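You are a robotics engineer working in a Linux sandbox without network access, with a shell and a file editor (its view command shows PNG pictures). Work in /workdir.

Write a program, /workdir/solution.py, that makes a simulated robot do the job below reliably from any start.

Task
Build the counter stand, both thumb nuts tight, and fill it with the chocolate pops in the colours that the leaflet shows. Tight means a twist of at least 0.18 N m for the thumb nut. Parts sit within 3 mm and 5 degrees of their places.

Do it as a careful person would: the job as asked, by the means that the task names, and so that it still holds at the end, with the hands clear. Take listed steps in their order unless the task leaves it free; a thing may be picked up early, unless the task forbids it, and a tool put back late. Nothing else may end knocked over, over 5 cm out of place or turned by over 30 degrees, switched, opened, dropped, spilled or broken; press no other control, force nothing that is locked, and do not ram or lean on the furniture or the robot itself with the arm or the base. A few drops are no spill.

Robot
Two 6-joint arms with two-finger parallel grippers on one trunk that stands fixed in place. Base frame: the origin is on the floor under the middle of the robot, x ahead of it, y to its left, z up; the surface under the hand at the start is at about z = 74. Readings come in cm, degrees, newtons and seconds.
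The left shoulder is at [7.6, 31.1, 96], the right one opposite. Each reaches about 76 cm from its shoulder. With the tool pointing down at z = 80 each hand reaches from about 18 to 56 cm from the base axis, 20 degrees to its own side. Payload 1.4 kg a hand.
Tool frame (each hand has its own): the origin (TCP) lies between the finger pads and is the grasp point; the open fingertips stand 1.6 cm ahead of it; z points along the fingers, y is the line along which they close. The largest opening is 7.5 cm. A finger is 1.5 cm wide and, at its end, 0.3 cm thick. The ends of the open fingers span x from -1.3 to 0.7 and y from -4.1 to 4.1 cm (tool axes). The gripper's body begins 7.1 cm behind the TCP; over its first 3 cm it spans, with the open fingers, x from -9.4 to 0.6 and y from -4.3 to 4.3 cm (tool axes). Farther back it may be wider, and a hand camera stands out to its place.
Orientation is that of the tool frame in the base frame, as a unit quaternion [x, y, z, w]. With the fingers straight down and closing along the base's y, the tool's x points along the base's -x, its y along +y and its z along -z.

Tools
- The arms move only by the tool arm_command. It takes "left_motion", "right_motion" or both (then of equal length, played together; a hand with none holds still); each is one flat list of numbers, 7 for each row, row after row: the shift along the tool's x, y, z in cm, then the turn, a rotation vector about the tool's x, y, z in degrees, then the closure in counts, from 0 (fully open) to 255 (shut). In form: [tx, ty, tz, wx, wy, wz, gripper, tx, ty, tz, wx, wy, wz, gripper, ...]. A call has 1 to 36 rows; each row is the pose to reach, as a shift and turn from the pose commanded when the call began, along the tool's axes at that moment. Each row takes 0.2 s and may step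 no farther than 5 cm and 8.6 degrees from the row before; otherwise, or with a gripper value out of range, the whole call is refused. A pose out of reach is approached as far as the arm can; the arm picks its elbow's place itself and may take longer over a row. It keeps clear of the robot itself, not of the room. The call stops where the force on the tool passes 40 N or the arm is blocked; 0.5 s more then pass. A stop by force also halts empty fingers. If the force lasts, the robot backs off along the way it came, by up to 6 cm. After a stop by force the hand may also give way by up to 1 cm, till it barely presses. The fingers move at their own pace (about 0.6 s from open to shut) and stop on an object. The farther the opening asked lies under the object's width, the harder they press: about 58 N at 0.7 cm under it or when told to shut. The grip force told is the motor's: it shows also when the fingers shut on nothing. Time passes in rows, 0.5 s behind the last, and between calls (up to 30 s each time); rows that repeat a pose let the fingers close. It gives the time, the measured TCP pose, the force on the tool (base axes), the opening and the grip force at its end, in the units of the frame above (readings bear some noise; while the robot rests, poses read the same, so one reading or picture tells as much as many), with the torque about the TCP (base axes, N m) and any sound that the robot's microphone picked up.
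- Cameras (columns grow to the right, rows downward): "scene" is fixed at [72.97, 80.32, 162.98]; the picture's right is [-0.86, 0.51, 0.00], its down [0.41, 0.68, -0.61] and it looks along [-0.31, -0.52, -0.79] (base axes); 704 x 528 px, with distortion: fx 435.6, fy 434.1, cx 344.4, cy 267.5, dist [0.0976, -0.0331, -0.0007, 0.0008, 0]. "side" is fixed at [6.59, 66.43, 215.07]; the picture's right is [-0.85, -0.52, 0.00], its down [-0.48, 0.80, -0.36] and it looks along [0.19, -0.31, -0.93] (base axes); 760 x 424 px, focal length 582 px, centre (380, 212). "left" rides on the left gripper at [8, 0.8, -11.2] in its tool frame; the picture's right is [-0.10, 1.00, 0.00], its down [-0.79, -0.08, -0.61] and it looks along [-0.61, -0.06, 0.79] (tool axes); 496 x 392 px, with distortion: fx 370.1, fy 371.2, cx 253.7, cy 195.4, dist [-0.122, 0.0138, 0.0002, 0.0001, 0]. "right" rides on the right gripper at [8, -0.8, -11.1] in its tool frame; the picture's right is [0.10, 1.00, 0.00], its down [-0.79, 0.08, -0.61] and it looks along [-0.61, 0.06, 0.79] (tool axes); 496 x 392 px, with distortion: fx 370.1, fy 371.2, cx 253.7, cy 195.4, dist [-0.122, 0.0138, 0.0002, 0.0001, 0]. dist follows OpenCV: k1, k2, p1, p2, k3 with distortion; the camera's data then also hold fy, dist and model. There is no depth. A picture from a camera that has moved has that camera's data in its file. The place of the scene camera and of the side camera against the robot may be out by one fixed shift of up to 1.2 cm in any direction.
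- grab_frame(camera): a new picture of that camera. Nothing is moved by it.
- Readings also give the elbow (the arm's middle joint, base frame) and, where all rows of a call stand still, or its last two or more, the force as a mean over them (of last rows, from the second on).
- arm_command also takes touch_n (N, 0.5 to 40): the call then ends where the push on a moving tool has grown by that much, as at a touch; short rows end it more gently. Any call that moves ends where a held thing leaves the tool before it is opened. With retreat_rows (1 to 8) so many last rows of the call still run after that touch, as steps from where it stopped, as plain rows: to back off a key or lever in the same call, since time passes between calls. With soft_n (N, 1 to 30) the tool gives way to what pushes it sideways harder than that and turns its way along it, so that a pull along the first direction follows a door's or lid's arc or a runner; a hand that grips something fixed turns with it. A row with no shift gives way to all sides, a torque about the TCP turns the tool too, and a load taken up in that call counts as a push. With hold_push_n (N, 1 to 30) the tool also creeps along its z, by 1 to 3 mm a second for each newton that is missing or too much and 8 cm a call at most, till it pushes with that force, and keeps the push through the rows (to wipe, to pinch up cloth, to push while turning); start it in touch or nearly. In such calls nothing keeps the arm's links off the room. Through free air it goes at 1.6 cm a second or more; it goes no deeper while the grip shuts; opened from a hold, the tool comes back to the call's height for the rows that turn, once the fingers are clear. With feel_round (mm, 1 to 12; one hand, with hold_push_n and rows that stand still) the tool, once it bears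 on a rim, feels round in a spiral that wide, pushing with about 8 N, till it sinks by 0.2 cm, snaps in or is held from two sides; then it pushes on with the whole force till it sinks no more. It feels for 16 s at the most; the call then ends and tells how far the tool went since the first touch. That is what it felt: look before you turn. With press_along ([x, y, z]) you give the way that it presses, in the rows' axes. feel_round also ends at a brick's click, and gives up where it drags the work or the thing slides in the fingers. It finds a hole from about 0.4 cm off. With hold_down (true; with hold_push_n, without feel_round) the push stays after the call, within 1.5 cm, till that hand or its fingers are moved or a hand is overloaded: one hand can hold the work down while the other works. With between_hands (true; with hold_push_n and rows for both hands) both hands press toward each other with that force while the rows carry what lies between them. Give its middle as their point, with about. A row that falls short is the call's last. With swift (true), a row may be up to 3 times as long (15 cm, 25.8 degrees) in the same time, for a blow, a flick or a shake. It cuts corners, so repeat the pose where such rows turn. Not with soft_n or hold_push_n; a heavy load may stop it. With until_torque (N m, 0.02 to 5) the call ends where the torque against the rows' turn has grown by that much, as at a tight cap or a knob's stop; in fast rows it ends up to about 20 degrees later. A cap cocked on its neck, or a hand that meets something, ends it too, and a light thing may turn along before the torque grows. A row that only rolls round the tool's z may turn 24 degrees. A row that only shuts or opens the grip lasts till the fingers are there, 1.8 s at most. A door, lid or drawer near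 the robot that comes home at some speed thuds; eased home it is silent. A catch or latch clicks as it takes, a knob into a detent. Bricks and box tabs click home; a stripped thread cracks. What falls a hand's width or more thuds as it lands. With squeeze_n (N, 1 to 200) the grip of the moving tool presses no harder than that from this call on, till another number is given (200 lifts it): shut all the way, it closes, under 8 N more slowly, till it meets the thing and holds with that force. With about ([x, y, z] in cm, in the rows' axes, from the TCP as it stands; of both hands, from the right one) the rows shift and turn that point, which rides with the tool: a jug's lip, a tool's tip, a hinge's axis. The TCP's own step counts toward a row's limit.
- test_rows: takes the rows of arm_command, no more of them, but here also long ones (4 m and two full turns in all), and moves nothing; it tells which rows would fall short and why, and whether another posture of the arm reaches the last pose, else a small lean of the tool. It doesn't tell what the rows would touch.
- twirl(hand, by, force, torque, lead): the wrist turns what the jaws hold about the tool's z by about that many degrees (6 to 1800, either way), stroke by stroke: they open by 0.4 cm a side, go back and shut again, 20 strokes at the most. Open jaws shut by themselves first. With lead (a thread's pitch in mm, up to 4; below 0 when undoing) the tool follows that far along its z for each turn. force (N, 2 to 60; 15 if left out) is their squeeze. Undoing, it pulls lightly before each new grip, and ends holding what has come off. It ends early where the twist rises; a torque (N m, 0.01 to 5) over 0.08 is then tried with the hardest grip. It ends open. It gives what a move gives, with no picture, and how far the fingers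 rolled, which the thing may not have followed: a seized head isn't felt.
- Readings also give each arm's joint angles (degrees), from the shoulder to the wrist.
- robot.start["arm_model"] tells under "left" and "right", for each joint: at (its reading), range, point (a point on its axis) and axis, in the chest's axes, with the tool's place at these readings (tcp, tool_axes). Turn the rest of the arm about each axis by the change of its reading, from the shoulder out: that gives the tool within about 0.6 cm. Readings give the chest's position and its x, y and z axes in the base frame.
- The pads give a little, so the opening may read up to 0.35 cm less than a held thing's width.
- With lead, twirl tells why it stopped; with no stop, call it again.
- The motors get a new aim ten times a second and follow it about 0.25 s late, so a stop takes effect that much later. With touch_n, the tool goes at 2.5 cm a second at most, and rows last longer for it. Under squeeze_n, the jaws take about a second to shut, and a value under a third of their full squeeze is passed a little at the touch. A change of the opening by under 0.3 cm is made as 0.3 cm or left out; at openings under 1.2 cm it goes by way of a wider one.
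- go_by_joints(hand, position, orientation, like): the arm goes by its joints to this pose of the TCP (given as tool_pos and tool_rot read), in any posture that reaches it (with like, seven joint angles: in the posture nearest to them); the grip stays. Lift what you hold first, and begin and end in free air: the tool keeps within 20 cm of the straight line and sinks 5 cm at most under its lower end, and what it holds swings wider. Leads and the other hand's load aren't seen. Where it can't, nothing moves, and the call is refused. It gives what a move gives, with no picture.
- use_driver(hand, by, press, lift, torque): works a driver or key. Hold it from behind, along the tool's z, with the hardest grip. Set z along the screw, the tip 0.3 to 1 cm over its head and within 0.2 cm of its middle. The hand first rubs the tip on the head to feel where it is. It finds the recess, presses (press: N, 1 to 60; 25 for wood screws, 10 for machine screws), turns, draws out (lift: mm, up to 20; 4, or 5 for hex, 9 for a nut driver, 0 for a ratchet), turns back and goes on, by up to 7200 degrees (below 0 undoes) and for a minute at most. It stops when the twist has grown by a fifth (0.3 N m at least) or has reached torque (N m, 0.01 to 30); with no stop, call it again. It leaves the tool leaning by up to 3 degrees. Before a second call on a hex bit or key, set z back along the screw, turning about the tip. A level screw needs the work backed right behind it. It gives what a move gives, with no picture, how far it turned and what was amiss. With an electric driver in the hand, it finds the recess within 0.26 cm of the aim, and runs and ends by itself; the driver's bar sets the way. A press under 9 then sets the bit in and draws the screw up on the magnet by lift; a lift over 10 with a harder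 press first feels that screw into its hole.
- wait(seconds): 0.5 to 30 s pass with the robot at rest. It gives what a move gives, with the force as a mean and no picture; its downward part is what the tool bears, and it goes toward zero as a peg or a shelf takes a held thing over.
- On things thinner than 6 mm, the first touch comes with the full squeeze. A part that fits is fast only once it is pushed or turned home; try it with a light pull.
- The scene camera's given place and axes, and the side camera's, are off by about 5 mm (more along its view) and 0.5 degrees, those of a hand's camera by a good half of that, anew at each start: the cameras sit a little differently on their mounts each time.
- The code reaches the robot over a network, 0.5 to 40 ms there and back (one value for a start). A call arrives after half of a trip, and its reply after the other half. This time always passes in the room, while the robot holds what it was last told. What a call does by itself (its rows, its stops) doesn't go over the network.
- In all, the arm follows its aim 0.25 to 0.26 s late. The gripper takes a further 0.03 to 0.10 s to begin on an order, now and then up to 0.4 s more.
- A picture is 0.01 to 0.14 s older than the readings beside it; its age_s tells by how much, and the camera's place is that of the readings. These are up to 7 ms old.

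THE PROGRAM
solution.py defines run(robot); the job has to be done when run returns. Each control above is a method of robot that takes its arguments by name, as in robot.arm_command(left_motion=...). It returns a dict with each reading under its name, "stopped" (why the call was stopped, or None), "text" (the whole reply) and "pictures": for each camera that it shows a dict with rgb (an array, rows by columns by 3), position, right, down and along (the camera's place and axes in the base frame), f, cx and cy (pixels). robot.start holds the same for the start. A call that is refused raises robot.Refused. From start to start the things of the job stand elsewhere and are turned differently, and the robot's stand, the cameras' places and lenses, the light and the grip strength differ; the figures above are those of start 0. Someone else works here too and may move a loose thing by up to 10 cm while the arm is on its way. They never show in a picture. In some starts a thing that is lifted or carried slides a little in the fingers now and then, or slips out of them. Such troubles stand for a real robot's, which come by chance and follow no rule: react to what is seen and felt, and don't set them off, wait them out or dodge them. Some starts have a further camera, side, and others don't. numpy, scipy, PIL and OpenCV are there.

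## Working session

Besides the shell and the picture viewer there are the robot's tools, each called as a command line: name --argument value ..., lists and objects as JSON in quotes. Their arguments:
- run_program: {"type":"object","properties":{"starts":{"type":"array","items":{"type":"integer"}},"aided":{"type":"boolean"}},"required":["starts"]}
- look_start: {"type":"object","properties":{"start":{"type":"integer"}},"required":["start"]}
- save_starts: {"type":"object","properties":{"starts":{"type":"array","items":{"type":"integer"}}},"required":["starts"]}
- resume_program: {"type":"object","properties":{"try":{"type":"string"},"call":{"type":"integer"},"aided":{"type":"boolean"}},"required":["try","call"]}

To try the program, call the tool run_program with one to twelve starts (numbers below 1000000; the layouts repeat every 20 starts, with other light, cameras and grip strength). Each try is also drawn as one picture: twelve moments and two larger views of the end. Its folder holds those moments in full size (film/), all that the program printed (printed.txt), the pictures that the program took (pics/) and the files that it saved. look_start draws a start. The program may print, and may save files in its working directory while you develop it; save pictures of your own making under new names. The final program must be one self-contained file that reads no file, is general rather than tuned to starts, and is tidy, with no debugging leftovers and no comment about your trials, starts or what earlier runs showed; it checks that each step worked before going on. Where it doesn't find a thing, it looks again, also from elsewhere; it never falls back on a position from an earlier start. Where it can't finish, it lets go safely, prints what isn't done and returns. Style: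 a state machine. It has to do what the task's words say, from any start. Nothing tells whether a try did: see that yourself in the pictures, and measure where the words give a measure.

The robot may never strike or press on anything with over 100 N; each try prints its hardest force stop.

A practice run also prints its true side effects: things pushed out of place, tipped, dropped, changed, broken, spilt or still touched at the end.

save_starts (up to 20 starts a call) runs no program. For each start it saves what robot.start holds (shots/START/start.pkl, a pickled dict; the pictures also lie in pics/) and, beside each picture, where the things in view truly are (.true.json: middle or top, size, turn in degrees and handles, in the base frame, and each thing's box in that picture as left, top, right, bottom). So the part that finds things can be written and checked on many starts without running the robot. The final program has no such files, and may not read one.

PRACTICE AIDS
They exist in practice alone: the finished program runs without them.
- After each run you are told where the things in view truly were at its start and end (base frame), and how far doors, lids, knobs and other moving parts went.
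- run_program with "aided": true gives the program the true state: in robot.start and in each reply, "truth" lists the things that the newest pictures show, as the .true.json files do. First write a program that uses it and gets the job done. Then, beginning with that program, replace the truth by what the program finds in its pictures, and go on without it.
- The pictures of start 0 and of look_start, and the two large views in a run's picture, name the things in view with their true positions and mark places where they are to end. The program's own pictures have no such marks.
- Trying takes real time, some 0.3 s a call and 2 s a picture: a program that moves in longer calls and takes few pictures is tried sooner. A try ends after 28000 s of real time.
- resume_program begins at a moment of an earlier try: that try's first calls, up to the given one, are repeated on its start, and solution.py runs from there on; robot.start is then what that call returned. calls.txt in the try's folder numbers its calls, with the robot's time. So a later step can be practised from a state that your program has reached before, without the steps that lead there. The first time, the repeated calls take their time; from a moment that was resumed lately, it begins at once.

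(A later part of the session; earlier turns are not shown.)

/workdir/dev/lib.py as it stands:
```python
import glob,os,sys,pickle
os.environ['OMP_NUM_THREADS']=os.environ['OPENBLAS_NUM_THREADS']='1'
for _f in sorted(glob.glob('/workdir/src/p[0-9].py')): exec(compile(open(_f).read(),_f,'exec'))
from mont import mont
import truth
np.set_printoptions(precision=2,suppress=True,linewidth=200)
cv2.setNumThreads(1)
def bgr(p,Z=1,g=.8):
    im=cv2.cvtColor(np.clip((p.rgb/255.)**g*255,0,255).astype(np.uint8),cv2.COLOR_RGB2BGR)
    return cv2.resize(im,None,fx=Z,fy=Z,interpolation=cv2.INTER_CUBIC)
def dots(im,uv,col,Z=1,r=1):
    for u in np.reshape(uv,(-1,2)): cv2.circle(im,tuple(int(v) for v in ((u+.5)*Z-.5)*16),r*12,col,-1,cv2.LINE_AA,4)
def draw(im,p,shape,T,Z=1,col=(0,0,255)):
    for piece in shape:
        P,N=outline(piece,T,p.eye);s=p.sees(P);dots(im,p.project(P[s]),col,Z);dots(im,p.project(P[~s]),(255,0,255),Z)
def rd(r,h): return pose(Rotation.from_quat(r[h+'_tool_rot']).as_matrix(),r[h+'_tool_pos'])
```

```bash
cd /workdir; cat src/p8.py; cat src/p6.py
```

```text
# ---------------------------------------------------------------------------------- the machine

# A place on the stand: the kind that belongs there, its middle, and how deep it goes on or in.
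Slot = namedtuple('Slot', 'kind x y z entry')
RODS = (ROD_Y, -ROD_Y)
FRAME = ([Slot('pillar', ROW_X, y, BASE_TOP + PILLAR_HEIGHT / 2, ROD_TOP - BASE_TOP) for y in RODS]
         + [Slot('shelf', ROW_X, 0, SHELF_TOP - SHELF_THICK / 2, ROD_TOP - SHELF_TOP + SHELF_THICK)]
         + [Slot('nut', ROW_X, y, SHELF_TOP + NUT_HEIGHT / 2, ROD_TOP - SHELF_TOP) for y in RODS])
SOCKETS = [(ROW_X, y, SHELF_TOP + STICK) for y in SHELF_ROW] + [(-ROW_X, y, BASE_TOP + STICK) for y in BASE_ROW]


PATIENCE = 6


class Job:
    """The state machine. Each state is a method that gives the next one; a setback leads to recover."""

    def __init__(self, robot):
        self.rig = Rig(robot)
        self.scene, self.planner = Scene(self.rig), Planner(self.rig)
        self.hands = Hands(self.rig, self.scene, self.planner)
        self.slots, self.done, self.endangered, self.setbacks = [], set(), [], Counter()
        self.slot, self.thing, self.plan, self.resting = None, None, None, None
        self.troubles = (Setback, robot.Refused, ValueError, IndexError, cv2.error)

    def run(self, state):
        while state:
            try:
                state = state()
            except self.troubles as trouble:
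                print('%s: %s' % (state.__name__, trouble))
                self.setbacks[self.slot] += 1
                state = self.recover if self.setbacks[self.slot] < PATIENCE + 4 else self.finish

    def place(self, slot):
        spins = np.array([0, 180.0]) if slot.kind == 'shelf' else ANY_SPIN
        short = LEAD_IN * (slot.kind == 'nut')
        return Place(self.scene.stand @ pose(p=slot[1:4] + short * EZ), slot.entry - short, spins)

    def finished_stand(self):
        return [solid for slot in self.slots for solid in solids_of(slot.kind, self.place(slot).pose)]

    def seen_at(self, slot, seat, pictures):
        """The thing that the pictures show at a slot, in the stand's frame, and whether it sits there well."""
        stand = self.scene.stand
        slack = 1.5 if slot.kind in FLAVOURS else 1
        seen, merit = refit(pictures, slot.kind, stand @ seat, slack ** 2 * spread([2] * 3, [0.3, 0.3, 0.2]), 12 * slack)
        thing = Thing(slot.kind, inv(stand) @ seen, merit)
        miss = (apply(thing.pose, PROBES[slot.kind]) - apply(seat, PROBES[slot.kind])) * [0.7, 0.7, 1]
        return thing, merit > 0.15 and norm(miss).max() < 0.45 * slack and angle_between(thing.pose[:3, 2], EZ) < 12

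    def confirm(self, slot, seat, pictures):
        """Makes sure that a thing sits at its slot, with closer looks where the pictures leave doubt."""
        scene = self.scene
        scene.mounted[slot] = Thing(slot.kind, seat)
        for _ in range(4):
            if pictures and self.seen_at(slot, seat, pictures[-2:])[1]:
                return
            points = place_spheres(scene.stand @ seat, spheres_of(slot.kind))[:, :3]
            pictures = pictures + [scene.close_look(points, 20, scene.solids(slot), earlier=pictures)]
        del scene.mounted[slot]
        self.done.discard(slot)
        raise Setback('the %s does not sit in its place' % slot.kind)

    # ---- the states

    def start(self):
        for hand in HANDS:
            self.scene.measure_fingers(hand)
        self.scene.find_stand()
        for hand in HANDS:
            self.scene.calibrate(hand)
        return self.survey

    def survey(self):
        scene = self.scene
        scene.sweep(scene.cells())
        scene.take_stock()
        if not self.slots:
            pops = [Slot(flavour, *at, SOCKET) for flavour, at in zip(scene.read_leaflet(), SOCKETS)]
            far = {slot: min(norm(self.place(slot).pose[:3, 3] - shoulder(hand)) for hand in HANDS) for slot in pops}
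            self.slots = FRAME + sorted(pops, key=lambda slot: (-slot.x * scene.stand[0, 0], -far[slot]))
        fixed = solids_of('base', scene.stand) + [s for thing in scene.fixtures for s in thing.solids] + self.finished_stand()
        self.endangered = [thing for thing in scene.loose if thing.kind in FLAVOURS + ('nut',)
                           and not self.planner.can_take(thing, fixed)]
        return self.choose

    def choose(self):
        scene, planner = self.scene, self.planner
        waiting = [slot for slot in self.slots if slot not in self.done and (slot in FRAME or self.setbacks[slot] < PATIENCE)]
        if not waiting or self.setbacks[waiting[0]] >= PATIENCE:
            return self.check
        self.slot = slot = waiting[0]
        if slot in scene.mounted:
            return self.screw
        for thing in self.endangered:
            homes = [home for home in waiting if home.kind == thing.kind]
            if thing in scene.loose and homes and self.plan_relay(thing, homes[-1]):
                return self.pick
        things = [thing for thing in scene.loose if thing.kind == slot.kind]
        if not things:
            raise Setback('no %s was found' % slot.kind)
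        plans = [(planner.direct(thing, self.place(slot), scene.solids(thing)), thing) for thing in things]
        if any(plan for plan, _ in plans):
            self.plan, self.thing = max((pair for pair in plans if pair[0]), key=lambda pair: pair[0].merit)
            self.resting = None
            return self.pick
        if any(self.plan_relay(thing, slot) for thing in things):
            return self.pick
        raise Setback('no %s can be taken' % slot.kind)

    def plan_relay(self, thing, slot):
        solids = self.scene.solids(thing)
        holds = {hand: self.planner.takes(hand, thing, solids) for hand in HANDS}
        self.plan = self.planner.relay(holds, thing.kind, self.place(slot), self.scene.spots, solids, self.finished_stand())
        if self.plan:
            self.thing, self.resting = thing, Place(self.plan.target, 0.5, ANY_SPIN)
        return self.plan

    def pick(self):
        self.hands.pick(self.thing, self.plan)
        return self.set_down if self.resting else self.put

    def set_down(self):
        self.hands.set_down(self.resting)
        return self.choose

    def put(self):
        hands, slot, hand = self.hands, self.slot, self.hands.hold.hand
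        if hands.plan_put(self.place(slot)) is None:
            return self.put_aside
        seat = hands.insert(self.place(slot))
        hands.let_go()
        self.scene.mounted[slot] = Thing(slot.kind, seat)
        self.confirm(slot, seat, hands.look_at_work(hand))
        if slot.kind != 'nut':
            self.done.add(slot)
        return self.choose

    def put_aside(self):
        """Chooses where to set the held thing down, so as to take it anew."""
        scene, hold = self.scene, self.hands.hold
        holds = {hold.hand: (hold.grip[None], np.array([hold.width]), np.zeros(1))}
        plan = self.planner.relay(holds, hold.kind, self.place(self.slot), scene.spots, scene.solids(), self.finished_stand())
        self.resting = Place(plan.target, 0.5, ANY_SPIN) if plan else Place(hold.origin, 0.5, np.zeros(1))
        return self.set_down

    def screw(self):
        self.hands.screw(self.slot)
        self.done.add(self.slot)
        return self.choose

    def recover(self):
        """Draws back, finds the stand again, and goes on with what is held or looks over the table anew."""
        scene, hands = self.scene, self.hands
        hands.free()
        if not self.slots and len(scene.calibration.sights) < 12:
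            return self.start
        idle = [hand for hand in HANDS if not len(self.rig.load[hand])]
        for hand in idle:
            if self.rig.set_gap(hand, SHUT, SQUEEZE['slack']) > SHUT + 0.4:
                self.rig.set_gap(hand, self.rig.gap(hand) + RELEASE_GAP)
                raise Setback('something is between the fingers')
        scene.calibration.new_place(4)
        scene.find_stand(idle)
        if hands.hold:
            return self.put_aside if self.resting or self.setbacks[self.slot] % 2 == 0 else self.put
        if self.slot in scene.mounted and self.slot not in self.done:
            self.confirm(self.slot, scene.mounted[self.slot].pose, [])
            if self.slot.kind != 'nut':
                self.done.add(self.slot)
            return self.choose
        scene.pictures = []
        return self.survey

    def check(self):
        """Looks over the finished stand."""
        scene, pictures = self.scene, []
        shown = [slot for slot in self.slots if slot in self.done and slot.kind != 'pillar']
        for hand in HANDS:
            self.rig.set_gap(hand, SHUT)
        for _ in range(2 * bool(shown)):
            points = apply(scene.stand, [slot[1:4] for slot in shown])
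            pictures.append(scene.close_look(points + 2 * EZ, 28, [], earlier=pictures))
        for self.slot in shown:
            self.confirm(self.slot, scene.mounted[self.slot].pose, pictures)
        return self.finish

    def finish(self):
        """Lets go, takes the arms away and tells what is not done."""
        hands = self.hands
        for step in (hands.free, hands.give_up, *[partial(self.rig.park, hand, self.scene.unexplored()) for hand in HANDS]):
            try:
                step()
            except self.troubles as trouble:
                print('finish: %s' % trouble)
        left = ['%s at y = %+.0f cm' % (slot.kind, slot.y) for slot in self.slots if slot not in self.done]
        print('Not done: ' + (', '.join(left) or 'the whole job') if left or not self.slots else 'The stand is built and filled.')


def run(robot):
    job = Job(robot)
    job.run(job.start)

# ------------------------------------------------------------------------------------ the scene

class Scene:
    """What is known of the table, and the looking that it takes to know it."""

    def __init__(self, rig):
        self.rig, self.calibration = rig, rig.calibration
        self.leaflet, self.fixtures, self.loose, self.spots = None, [], [], np.zeros((0, 3))
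        self.mounted = {}
        self.pictures = []

    @property
    def stand(self):
        return self.calibration.stand

    @property
    def built(self):
        """The things that are on the stand."""
        return [Thing(thing.kind, self.stand @ thing.pose) for thing in self.mounted.values()]

    @property
    def stand_shape(self):
        shape, threads = list(BASE_SHAPE), dict(THREADS)
        for slot, thing in self.mounted.items():
            if slot.kind == 'shelf':
                shape += placed(SHELF_SHAPE, thing.pose)
            if slot.kind == 'nut':
                del threads[slot.y]
        return shape + list(threads.values())

    def solids(self, but=None):
        """All that stands in the way, but for one loose thing or the thing in one slot."""
        things = self.fixtures + [thing for slot, thing in zip(self.mounted, self.built) if slot != but] + self.loose
        return solids_of('base', self.stand) + [solid for thing in things if thing is not but for solid in thing.solids]

    def unexplored(self):
        """The known solids, and all the room that things not yet found may take."""
        low = [Unknown(*block(flat(60, 20), 60, 100, -60, 12))]
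        if self.leaflet is not None:
            return low + self.solids() + [block(self.leaflet @ PAGE @ pose(p=30 * EX), 20, 100, -10, 42)]
        front = self.stand[0, 3] + 14 if self.calibration.places else 50
        return low + [Unknown(*block(flat(front, 20) @ PAGE @ pose(p=40 * EX), 40, 100, -40, 32))]

    def look(self, hand, held=(), roughly=False):
        picture = self.rig.picture(hand)
        if self.calibration.places:
            self.register(picture, held, roughly)
        return picture

    def register(self, picture, held=(), roughly=False):
        """Fits a picture to the stand, which also improves the calibration."""
        stand, camera, doubt, free = self.stand, picture.camera, picture.doubt, picture.free
        sigma = np.sqrt(np.diag(doubt))
        reach = 3 + 14 * norm(sigma[:3]) + 28 * norm(sigma[3:])
        unsure = roughly and reach > 22
        if unsure:
            picture.camera = aim_at_stand(picture, self.stand_shape, stand)
        picture.free = picture.apart_from([thing for thing in self.built if thing.kind != 'shelf'] + list(held))
        seen, weight, agree = fit_camera(picture, self.stand_shape, stand, min(reach, 22))
        picture.free, count, share = free, agree.sum(), agree.sum() / max(len(agree), 1)
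        if unsure:
            ends = picture.sees(apply(stand, grid([-5, 0, 5], [-16, 16], [1]))).reshape(3, 2).any(0).all()
            good = ends and count >= 50 and share > 0.6
        else:
            good = count >= 50 and share > 0.45 or len(held) and count >= 12 and share > 0.65
        if not good:
            picture.camera, picture.doubt = camera, doubt
            return False
        picture.on_stand = inv(stand) @ picture.camera
        self.calibration.add_sight(picture.hand, picture.q, seen, weight)
        picture.camera = self.stand @ picture.on_stand
        return True

    def update(self, pictures):
        """Brings the cameras of pictures in line with the latest calibration."""
        for p in pictures:
            if p.on_stand is None:
                p.camera, p.doubt = self.calibration.camera(p.hand, p.q), self.calibration.camera_doubt(p.hand, p.q)
            else:
                p.camera = self.stand @ p.on_stand
        return pictures

    def go_to_best(self, hand, postures, merits, solids):
        """Goes to the best of the postures that is free, if there is one."""
        ranked = postures[np.argsort(-merits)[:np.isfinite(merits).sum()]][:600]
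        return any(self.rig.reach(hand, q, solids) for q in ranked[self.rig.room(hand, ranked, solids) > 1.5][:40:8])

    def look_from(self, hand, postures, merits, solids, roughly=False):
        if not self.go_to_best(hand, postures, merits, solids):
            raise Setback('no place to look from')
        return self.look(hand, roughly=roughly)

    def share_in_view(self, hand, cameras, points):
        """Which points each camera pose would have in the free part of its picture."""
        lens, local = self.rig.lenses[hand], apply(inv(cameras), points)
        free = open_view(lens, hand, round(self.rig.gap(hand), 1))
        return (sample(free, lens.project(local)) > 0.9) & (local[..., 2] > 5)

    def measure_fingers(self, hand):
        """Learns from the open fingertips how the camera sits on the hand."""
        self.rig.set_gap(hand, OPEN)
        picture = self.rig.picture(hand)
        picture.camera, picture.doubt = camera_mount(hand), spread(Calibration.SIGMA[19:])
        picture.free, picture.blockers = np.ones_like(picture.free), picture.blockers[:0]
        seen, weight, agree = fit_camera(picture, FINGERTIP_SHAPE, np.eye(4), 20)
        if agree.mean() > 0.45:
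            weight = weight @ np.linalg.inv(np.eye(6) + spread([0.1] * 3, [0.05] * 3) @ weight)
            self.calibration.finger_sights[hand].append((twist_to(camera_mount(hand), seen), weight))
        self.rig.set_gap(hand, SHUT)

    def base_views(self, hand, T, near):
        """Postures that look at a base at T, with merits for seeing all of it from above."""
        postures, cameras = self.rig.viewpoints(hand, apply(T, 2 * EZ), near, 48, 40)
        whole = self.share_in_view(hand, cameras, apply(T, grid([-9, 0, 9], [-18, -6, 6, 18], [2]))).mean(1)
        return postures, whole + unit(cameras[:, :3, 3] - T[:3, 3])[:, 2]

    def find_stand(self, hands=HANDS):
        """Looks over the table until a picture shows the base well."""
        model = self.calibration
        guess = self.stand if model.places else flat(46, 20)
        for attempt in range(12):
            hand = min(hands, key=lambda h: norm(shoulder(h) - guess[:3, 3]))
            postures, merits = self.base_views(hand, guess, 40)
            merits = 10 * merits - effort(self.rig.q(hand), postures)
            picture = self.look_from(hand, postures, merits, self.unexplored(), True)
            if picture.on_stand is not None:
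                return
            score, T = match_stand([picture], Overhead([15, -50], [85, 90], 0.5))
            if score > 0.6:
                if model.places and T[:3, 0] @ self.stand[:3, 0] < 0:
                    T = T @ pose(rot(180 * EZ))
                turn = (bearing(T[:3, 0]) - model.places[-1][2] + 180) % 360 - 180 if model.places else bearing(T[:3, 0])
                model.new_place(20, np.array([T[0, 3], T[1, 3], turn + (model.places[-1][2] if model.places else 0)]))
                picture.doubt = picture.doubt + spread([0.1, 0.1, 2], [1, 1, 0.1])
                if self.register(picture, roughly=True):
                    return
                del model.places[-1], model.drifts[-1]
            guess = T if score > 0.3 and attempt % 3 != 2 else flat(*RNG.uniform([36, -15], [54, 55]))
        raise Setback('the base of the stand was not found')

    def calibrate(self, hand, count=6):
        """Views of the base from postures that differ widely."""
        for _ in range(count + 6):
            done = [s.q for s in self.calibration.sights if s.hand == hand]
            if len(done) >= count:
                return
            postures, merits = self.base_views(hand, self.stand, 27 if len(done) > 1 else 38)
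            novelty = np.min([norm((postures - q) * [0, 1, 1, 1, 1, 0.6]) for q in done], 0) if done else 0
            merits = novelty - 14 * effort(self.rig.q(hand), postures) + (50 if len(done) > 1 else 200) * merits
            self.pictures.append(self.look_from(hand, postures, merits, self.unexplored(), True))
        raise Setback('the %s camera could not make out the base' % hand)

    def cells(self):
        """Points all over the part of the table that the arms can reach."""
        cells = grid(np.arange(-22, 31, 3), np.arange(-60, 61, 3), [TABLE + 1.5]) + self.stand[:3, 3] * [1, 1, 0]
        return cells[np.min([norm((cells - shoulder(hand))[:, :2]) for hand in HANDS], 0) < 76]

    def sweep(self, cells, times=2):
        """Takes more pictures until the cells have been seen well so many times."""
        def shown(hand, cameras):
            lines = cameras[:, None, :3, 3] - cells
            return self.share_in_view(hand, cameras, cells) & (norm(lines) < 58) & (unit(lines)[..., 2] > 0.55)

        solids = self.unexplored()
        need = times - sum((shown(p.hand, p.camera[None])[0] for p in self.pictures), np.zeros(len(cells)))
        for _ in range(30):
            if (need > 0).mean() < 0.01:
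                return
            options = []
            for hand in HANDS:
                targets = cells[RNG.choice(np.flatnonzero(need > 0), 1500)]
                postures, cameras = self.rig.viewpoints(hand, targets, 30, 50, 40, 1500)
                free = self.rig.room(hand, postures, solids) > 1.5
                gains = shown(hand, cameras[free]) @ np.clip(need, 0, 2)
                options.append((hand, postures[free], gains / (3 + effort(self.rig.q(hand), postures[free]))))
            hand, postures, merits = max(options, key=lambda option: option[2].max(initial=0))
            if merits.max(initial=0) < 0.002 * len(cells):
                return
            self.pictures.append(self.look_from(hand, postures, merits, solids))
            need -= shown(hand, self.pictures[-1].camera[None])[0]

    def close_look(self, points, near, solids, hands=HANDS, facing=EZ, earlier=()):
        """A picture of some points from nearby, from about the facing direction and unlike earlier ones."""
        centre, options = points.mean(0), []
        for hand in hands:
            postures, cameras = self.rig.viewpoints(hand, centre, near, 50, 15)
            eyes = cameras[:, :3, 3]
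            shown = self.share_in_view(hand, cameras, points) & in_sight(eyes, points, solids)
            novelty = np.min([np.minimum(angle_between(eyes - centre, p.eye - centre), 40) for p in earlier] or [0], 0)
            merits = (60 * shown.mean(1) - norm(eyes - centre) - angle_between(eyes - centre, facing) / 4 + novelty / 2
                      - 2 * effort(self.rig.q(hand), postures))
            options.append((hand, postures, np.where(self.rig.room(hand, postures, self.unexplored()) > 1.5, merits, -np.inf)))
        return self.look_from(*max(options, key=lambda option: option[2].max(initial=-np.inf)), self.unexplored())

    def find_fixtures(self, view):
        """The leaflet and the drying blocks."""
        pictures = self.pictures
        score, T = match_leaflet(pictures, view)
        if score < 0.5:
            raise Setback('the leaflet was not found')
        showing = nearest_views(pictures, apply(T, 15 * EY), 3) + nearest_views(pictures, apply(T, -15 * EY), 3)
        self.leaflet = fit_thing(showing, SHAPES['leaflet'], T, spread([0.1, 0.1, 2], [1, 1, 0.1]), 12).pose
        self.fixtures = [Thing('leaflet', self.leaflet)] + [thing for thing in self.fixtures if thing.kind == 'rest']
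        for T in match_box(pictures, view, lambda p: p.colour('paper'), 4.8, 12.5, 2.6, 3):
            fit = fit_thing(nearest_views(pictures, T[:3, 3]), SHAPES['block'], T, spread([0.1, 0.1, 3], [0.8, 0.8, 0.1]), 10)
            if agreement(fit) > 0.4:
                self.fixtures.append(Thing('block', fit.pose))

    def find_shelf(self, view):
        """The loose shelf, and the rest on which it lies."""
        for T in match_box(self.pictures, view, woodwork, 2, 14.8, 2.2, 2):
            if distance(apply(T, EZ), solids_of('base', self.stand)) > 0:
                fit = fit_thing(nearest_views(self.pictures, T[:3, 3]), SHELF_SHAPE, shifted(T, 1.7 * EZ),
                                spread([2, 6, 3], [0.8, 0.8, 0.5]), 10)
                if agreement(fit) > 0.3:
                    self.loose.append(Thing('shelf', fit.pose))
                    if not any(thing.kind == 'rest' for thing in self.fixtures):
                        self.fixtures.append(Thing('rest', flat(*fit.pose[:2, 3], bearing(fit.pose[:3, 0]))))
                    return

    def take_stock(self):
        """Makes out everything that lies about from the pictures, and looks closer at what is doubtful."""
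        view, self.loose = Overhead(self.stand[:2, 3] - [26, 64], self.stand[:2, 3] + [34, 64]), []
        self.update(self.pictures)
        self.find_fixtures(view)
        if not any(thing.kind == 'shelf' for thing in self.built):
            self.find_shelf(view)
        large = self.solids()
        small = spot(self.pictures, view, large, self.leaflet)
        doubtful = [thing for thing in small if thing.merit < 0.5 or not thing.whole or thing.point[2] > TABLE + 3]
        for thing in doubtful:
            for _ in range(2):
                around = thing.point + 5 * heading(np.arange(0, 360, 60)) * (thing.kind in FLAVOURS) + EZ
                self.pictures.append(self.close_look(around, 22, large, earlier=self.pictures[-1:]))
        self.loose += spot(self.update(self.pictures), view, large, self.leaflet) if doubtful else small
        table, seen = view.lay(self.pictures, lambda p: p.colour('table'), 0)
        bare = ndimage.distance_transform_edt((table[..., 0] > 0.45) & (seen > 0.1)) * view.step > 2.5
        self.spots = view.points(0)[::3, ::3][bare[::3, ::3]]

    def read_leaflet(self):
        """The flavours that the leaflet's view from above shows, for the shelf's sockets and then the base's."""
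        dots = DIAGRAM_SCALE * np.vstack([vec(ROW_X, SHELF_ROW, 0), vec(-ROW_X, BASE_ROW, 0)])
        T, pictures, readings = self.leaflet @ DIAGRAM, [], []
        for _ in range(5):
            frame = apply(T, grid([-3.5, 3.5], [-6, 0, 6], [0.5]))
            pictures.append(self.close_look(frame, 20, self.solids(), facing=T[:3, 2], earlier=pictures))
            readings.append(read_dots(pictures[-1], T, dots))
            if readings[-1] and readings.count(readings[-1]) > 1:
                return readings[-1]
        raise Setback('the leaflet could not be read')
```

```bash
cd /workdir; cat dev/sh.py; cat dev/pl.py; cat dev/top.py
```

```text
from pl import *
C=[(0,45.1,-24.3),(6,35.7,-.5),(6,72.9,51.4),(8,74.4,54.2),(9,73.1,51.9),(11,50.7,9.3),(11,67.4,59.4),(12,49.2,56),(14,78.5,46.9),(19,64,39.2)]
pl=Planner(Rig(R0))
for k,x,y in C:
    t0=time.time();S,things=world(k);t=min(things,key=lambda t:norm(t.point-[x,y,75.4]));things=[u for u in things if u is t or u.kind not in FLAVOURS or u.point[2]<76.5]
    W=solids_of('base',S)+[s for u in things if u is not t for s in u.solids];spots=grid(np.arange(-16,30,1.5),np.arange(-55,55,1.5),[TABLE])+S[:3,3]*[1,1,0]
    n=[np.isfinite(pl.shoves(h,t,W)[3]).sum() for h in HANDS];s=pl.shove(t,W,spots)
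    if not s: print(k,t.kind,n,None);continue
    tip=lambda T:apply(T,1.6*EZ);rad=bearing(t.point-shoulder(s.hand));R=rot(-rad*EZ)
    print(k,t.kind,list(map(int,n)),s.hand,'%.0f'%s.merit,'stick',(R@apply(t.pose,-STICK*EZ)-R@t.point)[:2].round(1),'from',(R@(tip(s.first)-t.point*[1,1,0]-TABLE*EZ)).round(1),'by',(R@(s.last-s.first)[:3,3])[:2].round(1),'tilt %.0f lean %.0f'%(angle_between(s.first[:3,2],-EZ),90-angle_between(s.first[:3,1],EZ)),'margin %.0f'%pl.joints(s.hand,s.first)[1],'%.0fs'%(time.time()-t0))
from lib import *
import time
class R0: start=truth.start(0)
def world(k):
    T=truth.things(k);b=[t for t in T if t['name']=='stand base'][0];S=flat(*b['centre'][:2],b['yaw']+90);things=[]
    for t in T:
        c=np.array(t['centre'],float);n=t['name']
        if 'pop' in n:
            z=heading(t['yaw']-90)*np.sin(np.radians(t['tilt']))+EZ*np.cos(np.radians(t['tilt']));things.append(Thing(n.split()[0],along(c+2.95*z,z)))
        elif 'pillar' in n: things.append(Thing('pillar',pose(p=c)))
        elif 'nut' in n: things.append(Thing('nut',pose(p=c)))
        elif n=='stand shelf': things.append(Thing('shelf',flat(*c[:2],t['yaw']+90,c[2]-.9)))
    W=pickle.load(open('worlds.pkl','rb'))[k];things.append(Thing('leaflet',W['leaflet']))
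    for B in W['blocks']:
        near=[t for t in T if 'block' in t['name'] and norm(t['centre'][:2]-B[:2,3])<3];things.append(Thing('block',flat(*near[0]['centre'][:2],near[0]['yaw']) if near else B))
    things+=[Thing('rest',flat(*t.pose[:2,3],bearing(t.pose[:3,0]))) for t in things if t.kind=='shelf']
    return S,things
def places(S):
    P=[('pillar',Place(S@pose(p=[ROW_X,y,BASE_TOP+2.5]),7.3,ANY_SPIN)) for y in(ROD_Y,-ROD_Y)]+[('shelf',Place(S@pose(p=[ROW_X,0,SHELF_TOP-.5]),2.3,np.array([0,180.])))]
    P+=[('nut',Place(S@pose(p=[ROW_X,y,SHELF_TOP+1.5]),.5,ANY_SPIN)) for y in(ROD_Y,-ROD_Y)]
    P+=[(f,Place(S@pose(p=[ROW_X,y,SHELF_TOP+STICK]),1.8,ANY_SPIN)) for f,y in zip('ruby milk white ruby'.split(),SHELF_ROW)]
    return P+[(f,Place(S@pose(p=[-ROW_X,y,BASE_TOP+STICK]),1.8,ANY_SPIN)) for f,y in zip('milk white ruby milk white'.split(),BASE_ROW)]
if __name__=='__main__':
  pl=Planner(Rig(R0))
  for k in map(int,sys.argv[1:]):
    t0=time.time();S,things=world(k);M=[];o=[];PL=places(S);final=[s for kd,p in PL for s in solids_of(kd,p.pose)]
    spots=grid(np.arange(-16,18,1.5),np.arange(-55,55,1.5),[TABLE])+S[:3,3]*[1,1,0]
    def W(t): return solids_of('base',S)+[s for u in things+M if u is not t for s in u.solids]
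    def relay(t,place):
        p=pl.relay({h:pl.takes(h,t,W(t)) for h in HANDS},t.kind,place,spots,W(t),final)
        if p: t.pose=p.target;o.append('(%s%s%.0f%s)'%(t.kind[0],p.hand[0].upper(),p.merit,'|'*int(p.width<1)))
        return p
    for kind,place in PL:
        for t in things:
            if t.kind in SMALL and not pl.can_take(t,W(t)+final) and pl.can_take(t,W(t)): o.append('!');relay(t,[p for kd,p in PL if kd==t.kind][-1])
        C=[t for t in things if t.kind==kind]
        if not C: o.append(kind[0]+'?');continue
        for n in range(3):
            p,t=max([(pl.direct(t,place,W(t)),t) for t in C],key=lambda x:x[0].merit if x[0] else -99)
            if p or not any(relay(t,place) for t in C): break
        if p: o.append('%s%s%.0f'%(kind[0],p.hand[0].upper(),p.merit)+'*'*int(p.width==1.4)+'|'*int(p.width<1))
        else: t=C[0];o.append(kind[0]+'--'+str((t.point.round(1).tolist(),float(round(min(norm((t.point-shoulder(h))[:2]) for h in HANDS),1)))))
        things.remove(t);M.append(Thing(kind,place.pose))
    print(k,' '.join(o),'%.0fs'%(time.time()-t0),flush=True)
from pl import *
def top(k,Z=6):
    S,things=world(k);im=np.full((62*Z,130*Z,3),(150,190,150),np.uint8);c=S[:2,3]
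    U=lambda P:np.int32(np.stack([(c[1]+65-P[...,1])*Z,(c[0]+34-P[...,0])*Z],-1))
    for h in HANDS:
        for r,col in((66,(0,120,0)),(70,(0,200,255)),(74,(0,0,255))): cv2.polylines(im,[U(shoulder(h)+r*heading(np.arange(-90,90,2)))],False,col,1)
    cv2.fillConvexPoly(im,U(apply(S,[[7,15,0],[7,-15,0],[-7,-15,0],[-7,15,0]])),(110,160,210))
    for t in sorted(things,key=lambda t:t.kind in FLAVOURS):
        T=t.pose
        if t.kind=='rest': continue
        if t.kind in('block','shelf','leaflet'):
            a,b={'block':(4.8,12.5),'shelf':(2,14.8),'leaflet':(.3,21)}[t.kind];cv2.fillConvexPoly(im,U(apply(T,[[a,b,0],[a,-b,0],[-a,-b,0],[-a,b,0]])),(110,160,210) if t.kind=='shelf' else (235,235,235))
        else:
            col={'milk':(30,60,110),'white':(200,240,250),'ruby':(140,90,220),'nut':(0,190,220),'pillar':(20,30,60)}[t.kind]
            if t.kind in FLAVOURS: cv2.line(im,U(t.point).tolist(),U(apply(T,-STICK*EZ)).tolist(),(255,255,255),2)
            cv2.circle(im,U(t.point).tolist(),int(1.45*Z),col,-1)
            if t.point[2]>TABLE+2.7 or t.kind in FLAVOURS and T[2,2]>.3: cv2.circle(im,U(t.point).tolist(),int(2*Z),(255,0,0),1)
    return im
if __name__=='__main__':
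    K=list(map(int,sys.argv[1:]));mont([top(k) for k in K],2,'/workdir/v/a.png',1,[str(k) for k in K])
```

```bash
cd /workdir/dev; python top.py 0 6 8 9 11 12 14 19; cat ../src/p3.py
```

```text
# ------------------------------------------------------------------------------ finding things

class Overhead:
    """A grid over a part of the table, onto which pictures are laid as if seen from above."""

    def __init__(self, low, high, step=0.4):
        self.x, self.y, self.step = np.arange(low[0], high[0], step), np.arange(low[1], high[1], step), step

    @classmethod
    def around(cls, point, radius, step=0.4):
        return cls(point[:2] - radius, point[:2] + radius, step)

    def points(self, height):
        return vec(self.x[:, None], self.y, TABLE + height)

    def lay(self, pictures, paint, height):
        """The mean of paint(picture) in the plane at that height, and how much each cell was seen."""
        points = self.points(height).astype(np.float32)
        total, seen = 0, np.zeros(points.shape[:2], np.float32)
        for picture in pictures:
            local = (points - picture.eye.astype(np.float32)) @ picture.camera[:3, :3].astype(np.float32)
            inside = (np.abs(local[..., :2]) < 0.85 * local[..., 2:]).all(-1) & (local[..., 2] < 80)
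            uv, weight = np.full(seen.shape + (2,), -9, np.float32), np.zeros_like(seen)
            uv[inside] = picture.lens.project(local[inside])
            weight[inside] = np.minimum(40 / norm(local[inside]), 1.3) ** 2
            weight *= cv2.remap(picture.clear, uv, None, cv2.INTER_NEAREST)
            total = total + np.atleast_3d(cv2.remap(paint(picture), uv, None, cv2.INTER_LINEAR)) * weight[..., None]
            seen += weight
        return total / (seen[..., None] + 1e-3), seen

    def stencil(self, pattern, size, yaw=0.0):
        """A pattern(x, y) on cells of this grid, turned by yaw."""
        steps = np.arange(-int(size / self.step), int(size / self.step) + 1) * self.step
        local = vec(steps[:, None], steps, 0) @ rot(yaw * EZ)
        return pattern(local[..., 0], local[..., 1]).astype(np.float32)

    def match(self, evidence, pattern, size, yaws):
        """Where a pattern of ones and minus ones fits evidence between -1 and 1 best, and how well."""
        best = (-1, None)
        for yaw in yaws:
            stencil = self.stencil(pattern, size, yaw)
            for sign in (1, -1):
                stencil[sign * stencil > 0] /= 2 * (sign * stencil > 0).sum()
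            scores = cv2.filter2D(evidence.astype(np.float32), -1, stencil, borderType=cv2.BORDER_CONSTANT)
            i, j = np.unravel_index(scores.argmax(), scores.shape)
            best = max(best, (scores[i, j], flat(self.x[i], self.y[j], yaw)), key=lambda found: found[0])
        return best


def rectangle(half_x, half_y, rim=1.6):
    def pattern(x, y):
        out = np.maximum(np.abs(x) - half_x, np.abs(y) - half_y)
        return 1.0 * (out < -0.2) - ((out > 0.4) & (out < rim))
    return pattern


def woodwork(picture):
    return np.maximum(picture.colour('wood'), picture.colour('brass'))


def match_stand(pictures, view, yaws=np.arange(-90, 90, 4)):
    """The pose of the stand's base, to about a centimetre, and how well it matches."""
    wood, seen = view.lay(pictures, woodwork, BASE_TOP)
    score, T = view.match((2 * wood[..., 0] - 1) * (seen > 0.1), rectangle(7, 15, 2.5), 20, yaws)

    def brass_in_front(T):
        strip = apply(T, grid(np.arange(-6.5, -1.5, 0.3), np.arange(-13, 13, 0.3), [BASE_TOP + SOCKET / 2]))
        return sum(sample(p.colour('brass') * p.free, p.project(strip)).sum() for p in pictures)

    return score, max(T, T @ pose(rot(180 * EZ)), key=brass_in_front)


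def aim_at_stand(picture, shape, stand, reach=90):
    """The picture's camera, turned so that the stand at the given pose covers the wood that it shows."""
    area = np.zeros(np.add(picture.free.shape, 2 * reach), np.float32)
    for piece in shape:
        if piece.colour == 'wood':
            cv2.fillPoly(area, [(picture.project(outline(piece, stand, picture.eye)[0]) + reach).astype(np.int32)], 1)
    scores = cv2.matchTemplate(area, (2 * woodwork(picture) - 1) * picture.free, cv2.TM_CCORR)
    right, down = np.degrees((reach - np.array(cv2.minMaxLoc(scores)[3])) / picture.lens.focal)
    return picture.camera @ pose(rot([down, -right, 0]))



def match_box(pictures, view, paint, half_x, half_y, height, count=1):
    """The poses, on the table, of up to count boxes whose top has the given paint."""
    colour, seen = view.lay(pictures, paint, height)
    evidence, found = (2 * colour[..., 0] - 1) * (seen > 0.1), []
    for _ in range(count):
        score, T = view.match(evidence, rectangle(half_x, half_y), half_y + 3, np.arange(-90, 90, 3))
        if score > 0.55:
            found.append(T)
            evidence[(np.abs(apply(inv(T), view.points(0))[..., :2]) < [half_x + 1, half_y + 1]).all(-1)] = -1
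    return found


def match_leaflet(pictures, view):
    """The pose of the leaflet, from where its lower edge meets the table, and how well it matches."""
    def edge(x, y):
        page, flank = (x > 0.2) & (np.abs(y) < 20.5), (np.abs(y) > 22) & (np.abs(y) < 29) & (x > -2.5)
        return 1.0 * (page & (x < 1.8)) - ((x < -0.5) & (x > -1.5) & (np.abs(y) < 22) | flank & (x < 1.5))

    paper, seen = view.lay(pictures, lambda p: p.colour('paper'), 0.3)
    return view.match((2 * paper[..., 0] - 1) * (seen > 0.1), edge, 30, np.arange(-45, 45, 2))


def nearest_views(pictures, point, count=5):
    showing = [p for p in pictures if p.sees(point[None])[0]]
    return sorted(showing, key=lambda p: norm(p.eye - point))[:count]


def agreement(fit):
    """The share of the visible outline of a fitted thing's first piece that was found."""
    agreeing, visible = fit.support[:, 0].sum(0)
    return agreeing / (visible + 4)


def filling(picture, piece, T):
    """The share of a piece's face that has the piece's colour in a picture."""
    centre = apply(T, piece.corners.mean(0))
    face = centre + (outline(piece, T, picture.eye)[0] - centre) * np.array([0.45, 0.75])[:, None, None]
    face = face[picture.sees(face)]
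    return sample(picture.colour(piece.colour), picture.project(face)).sum() / (len(face) + 4)


def likeness(pictures, kind, fit):
    """How well outline and colour bear out a fit; pictures in which the thing is covered count less."""
    agreeing, visible = fit.support[:, 0].T
    merits = np.array([filling(p, SHAPES[kind][0], fit.pose) for p in pictures]) * agreeing / (visible + 4)
    return np.average(merits, weights=(merits + 0.3) * (visible + 1))


DIRECTIONS = unit(RNG.normal(size=(5000, 3)))


def find_stick(pictures, ball, flavour, directions):
    """Of the directions from a ball to the tip of its stick, the one that the pictures bear out best, and how well."""
    steps = np.append(np.linspace(BALL + 0.5, STICK - 0.4, 12), STICK + np.array([0.6, 1.0, 1.4]))
    signs, total, count = np.where(steps < STICK, 1, -1), 0, 0
    for picture in pictures:
        centre = fit_thing([picture], SHAPES[flavour][:1], pose(p=ball), spread([0.01] * 3, [0.2] * 3), 5).pose[:3, 3]
        sight = unit(centre - picture.eye)
        points = centre + directions[:, None] * steps[:, None]
        aside = 0.5 * unit(np.cross(directions, sight))[:, None]
        shown = picture.sees(points) & (norm(np.cross(points - centre, sight)) > BALL + 0.15)
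        uv = picture.project(np.array([points, points + aside, points - aside]))
        pale, bright = sample(picture.colour('stick'), uv), sample(picture.tones[..., 2], uv)
        line = pale[0] - np.maximum(pale[1:].min(0), 0.5 * pale[1:].max(0))
        ridge = np.minimum(pale[0], np.abs(bright[0] - bright[1:]).min(0) / 0.15)
        total = total + (np.maximum(line, 0.7 * ridge) * shown) @ signs
        count = count + shown[:, signs > 0].sum(1)
    scores = total / (0.5 * count + 0.5 * count.max() + 6)
    return directions[scores.argmax()], scores.max()


def seek_ball(picture, flavour, T, doubt, reach):
    """The pose near T at which the colour and the rings of a ball best suit a picture."""
    turns = np.vstack([np.zeros(3), 1.3 * RNG.multivariate_normal(np.zeros(3), doubt[:3, :3], 24)])
    shifts = grid(*[np.arange(-reach, reach + 1, 1.5)] * 2)
    shifts, ball = shifts[norm(shifts) <= reach], T[:3, 3]

    def mean_at(image, points):
        uv = picture.project(points) + shifts[:, None]
        free = sample(picture.free, uv)
        return (sample(image, uv) * free).sum(1) / (free.sum(1) + 12)

    spokes, colour = outline(SHAPES[flavour][0], T, picture.eye)[0] - ball, picture.colour(flavour)
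    face = mean_at(colour, ball + np.vstack([0.5 * spokes, 0.85 * spokes])) - mean_at(colour, ball + 1.15 * spokes)
    poses = twisted(T, np.column_stack([turns, 0 * turns]))
    rings = [np.vstack([outline(ring, P, picture.eye)[0] for ring in RINGS[flavour]]) for P in poses]
    scores = face + 1.5 * np.array([mean_at(picture.thin_lines(flavour), points) for points in rings])
    turn, shift = np.unravel_index(np.argmax(scores - 0.1 * (norm(shifts) / reach) ** 2), scores.shape)
    ray = picture.rays(picture.project(ball) + shifts[shift])
    return pose(poses[turn, :3, :3], picture.eye + ray * norm(ball - picture.eye))


def refit_pop(pictures, flavour, T, doubt, reach):
    """A pop's pose near T: first by its ball and rings, then with its stick as well."""
    nearest = min(pictures, key=lambda picture: norm(picture.eye - T[:3, 3]))
    ball = fit_thing(pictures, SHAPES[flavour][:1] + RINGS[flavour], T, doubt, 5, seek_ball(nearest, flavour, T, doubt, reach))
    turns = RNG.multivariate_normal(np.zeros(3), ball.doubt[:3, :3] + np.eye(3), 600) * RNG.uniform(0, 2.5, (600, 1))
    stick, score = find_stick(pictures, ball.pose[:3, 3], flavour, -rot(turns) @ ball.pose[:3, 2])
    guess = along(ball.pose[:3, 3], -stick, T[:3, 0]) if score > 0.25 else ball.pose
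    fit = fit_thing(pictures, SHAPES[flavour] + RINGS[flavour], T, doubt, 4, guess)
    agreeing, visible = fit.support[:, 2:].sum(1).T
    return fit.pose, max(likeness(pictures, flavour, fit), (agreeing / (visible + 12)).max() ** 2)


def refit(pictures, kind, T, doubt, reach):
    """The pose of a thing that is expected near T, and how well the pictures bear it out."""
    if kind in FLAVOURS:
        return refit_pop(pictures, kind, T, doubt, reach)
    fit = fit_thing(pictures, SHAPES[kind], T, doubt, reach)
    return fit.pose, likeness(pictures, kind, fit)


def fit_pop(pictures, flavour, ball):
    """The pose of a pop that lies or leans about a ball, and whether its stick was made out."""
    stick, score = find_stick(pictures, ball, flavour, lying(np.arange(0, 360, 1.5)))
    if score < 0.65 or ball[2] > TABLE + BALL + 0.5:
        other, other_score = find_stick(pictures, ball, flavour, DIRECTIONS[ball[2] + STICK * DIRECTIONS[:, 2] > TABLE - 0.3])
        if other_score > score + 0.12 or ball[2] > TABLE + BALL + 0.5:
            stick, score = other, other_score
    T = along(ball, -stick)
    return fit_thing(pictures, SHAPES[flavour], T, spread([4] * 3, [0.2] * 3), 4).pose, score > 0.25


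# For each small kind: its radius, and the heights at which its middle is looked for.
SMALL = {'pillar': (1.2, (1.5, 2.8, 4.1)), 'nut': (1.4, (1.5, 2.8, 9.6)),
         **{flavour: (BALL, (1.5, 2.8, 4.1, 6.0, 8.2, 9.6)) for flavour in FLAVOURS}}
LOOKALIKES = ('pillar', 'milk')


def blobs(pictures, view):
    """Round patches in the colours of the small kinds, as kind and point, the best borne out first."""
    found = []
    for height in SMALL['milk'][1]:
        kinds = [kind for kind in SMALL if height in SMALL[kind][1]]
        colours, seen = view.lay(pictures, lambda p: np.dstack([p.colour(SHAPES[k][0].colour) for k in kinds]), height)
        for kind, colour in zip(kinds, np.moveaxis(colours, -1, 0)):
            disc = view.stencil(lambda x, y: np.hypot(x, y) < SMALL[kind][0] - 0.2, 4)
            ring = view.stencil(lambda x, y: np.abs(np.hypot(x, y) - SMALL[kind][0] - 1.2) < 0.5, 4)
            score = cv2.filter2D(np.ascontiguousarray(colour), -1, disc / disc.sum() - ring / ring.sum())
            peaks = (score > 0.22) & (score == ndimage.maximum_filter(score, int(2.4 / view.step) | 1))
            ranks = score[peaks] * np.minimum(seen[peaks], 4) ** 0.5 * (1 if height == BALL else 0.7)
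            found += [(rank, kind, point) for rank, point in zip(ranks, view.points(height)[peaks])]
    return [blob[1:] for blob in sorted(found, key=lambda blob: -blob[0])]


def floor_under(point, solids):
    """The height of whatever lies under a point."""
    heights = np.arange(TABLE, point[2], 0.1)
    return heights[clearance(vec(*point[:2], heights, 0)[:, None], solids, 0) < 0].max(initial=TABLE)


def first_guesses(kind, point, floor):
    """Poses that a small thing about a point may have, with their doubt and a handicap."""
    if kind in FLAVOURS:
        return [(pose(p=point), spread([0.01] * 3, [0.8, 0.8, 0.25 if point[2] < TABLE + 2 else 0.7]), 0)]
    radius, half = ROUND[kind]
    return [(flat(*point[:2], 0, floor + half), spread([0.3, 0.3, 0.01], [0.8, 0.8, 0.25]), 0)] + [
        (along([*point[:2], floor + radius], heading(yaw)), spread([1, 1, 15], [0.8, 0.8, 0.25]), 0.12)
        for yaw in range(0, 180, 30)]


def identify(pictures, kinds, point, floor):
    """Which of the kinds lies about a point, as likeness, kind and pose."""
    options = [(handicap, kind, T, doubt) for kind in kinds for T, doubt, handicap in first_guesses(kind, point, floor)]
    best = (0, None, None)
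    for handicap, kind, T, doubt in sorted(options, key=lambda option: option[0]):
        if not handicap or best[0] < 0.5:
            fit = fit_thing(pictures, SHAPES[kind][:1], T, doubt, 12)
            best = max(best, (likeness(pictures, kind, fit) - handicap, kind, fit.pose), key=lambda found: found[0])
    return best


def before_page(eye, point, leaflet):
    """Whether a point, seen from the eye, has the leaflet's drawings behind it."""
    a, b = apply(inv(leaflet @ PAGE), [eye, point])
    _, y, z = a + (b - a) * a[0] / (a[0] - b[0])
    return a[0] < b[0] and abs(y) < 20.5 and 1 < z < 30


def spot(pictures, view, solids, leaflet):
    """The small things that the pictures show, apart from the solids and from what is drawn on the leaflet."""
    things, bodies = [], []
    for kind, point in blobs(pictures, view):
        if distance(point, solids + bodies) < 0.5:
            continue
        showing = [p for p in nearest_views(pictures, point, 8) if in_sight(p.eye[None], point[None], solids, 0).all()
                   and in_sight(np.array([p.eye, 2 * point - p.eye]), point[None], bodies, 0.3).all()][:5]
        telling = [p for p in showing if not before_page(p.eye, point, leaflet)]
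        ball = Piece(np.zeros((1, 3)), 1.2, SHAPES[kind][0].colour, None, 0.3)
        if not telling or np.mean([filling(p, ball, pose(p=point)) for p in telling]) < 0.3:
            continue
        merit, kind, T = identify(showing, LOOKALIKES if kind in LOOKALIKES else [kind], point, floor_under(point, solids))
        if merit > 0.3 and distance(T[:3, 3], solids + bodies) > 0.6:
            things.append(Thing(kind, T, merit))
            if kind in FLAVOURS:
                things[-1].pose, things[-1].whole = fit_pop(nearest_views(pictures, T[:3, 3]) or showing, kind, T[:3, 3])
            bodies += things[-1].solids[:1]
    return things



def read_dots(picture, T, dots):
    """The flavours of the dots on a diagram near T, or None if they are not clear."""
    fit = fit_thing([picture], DIAGRAM_SHAPE, T, spread([1] * 3, [0.7] * 3), 20)
    disc = np.vstack([radius * heading(np.arange(0, 360, 30)) for radius in (0.1, 0.2, 0.3)])
    points = apply(fit.pose, dots[:, None] + disc)
    if agreement(fit) < 0.6 or not picture.sees(points).all():
        return None
    paper = np.median(sample(picture.tones, picture.project(apply(fit.pose, grid([-2.9, 2.9], [-3, 0, 3], [0])))), 0)
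    red, blue, _ = (sample(picture.tones, picture.project(points)).mean(1) - paper).T
    return [('white' if r < 0.17 else 'ruby' if b > -0.08 else 'milk') for r, b in zip(red, blue)]
```

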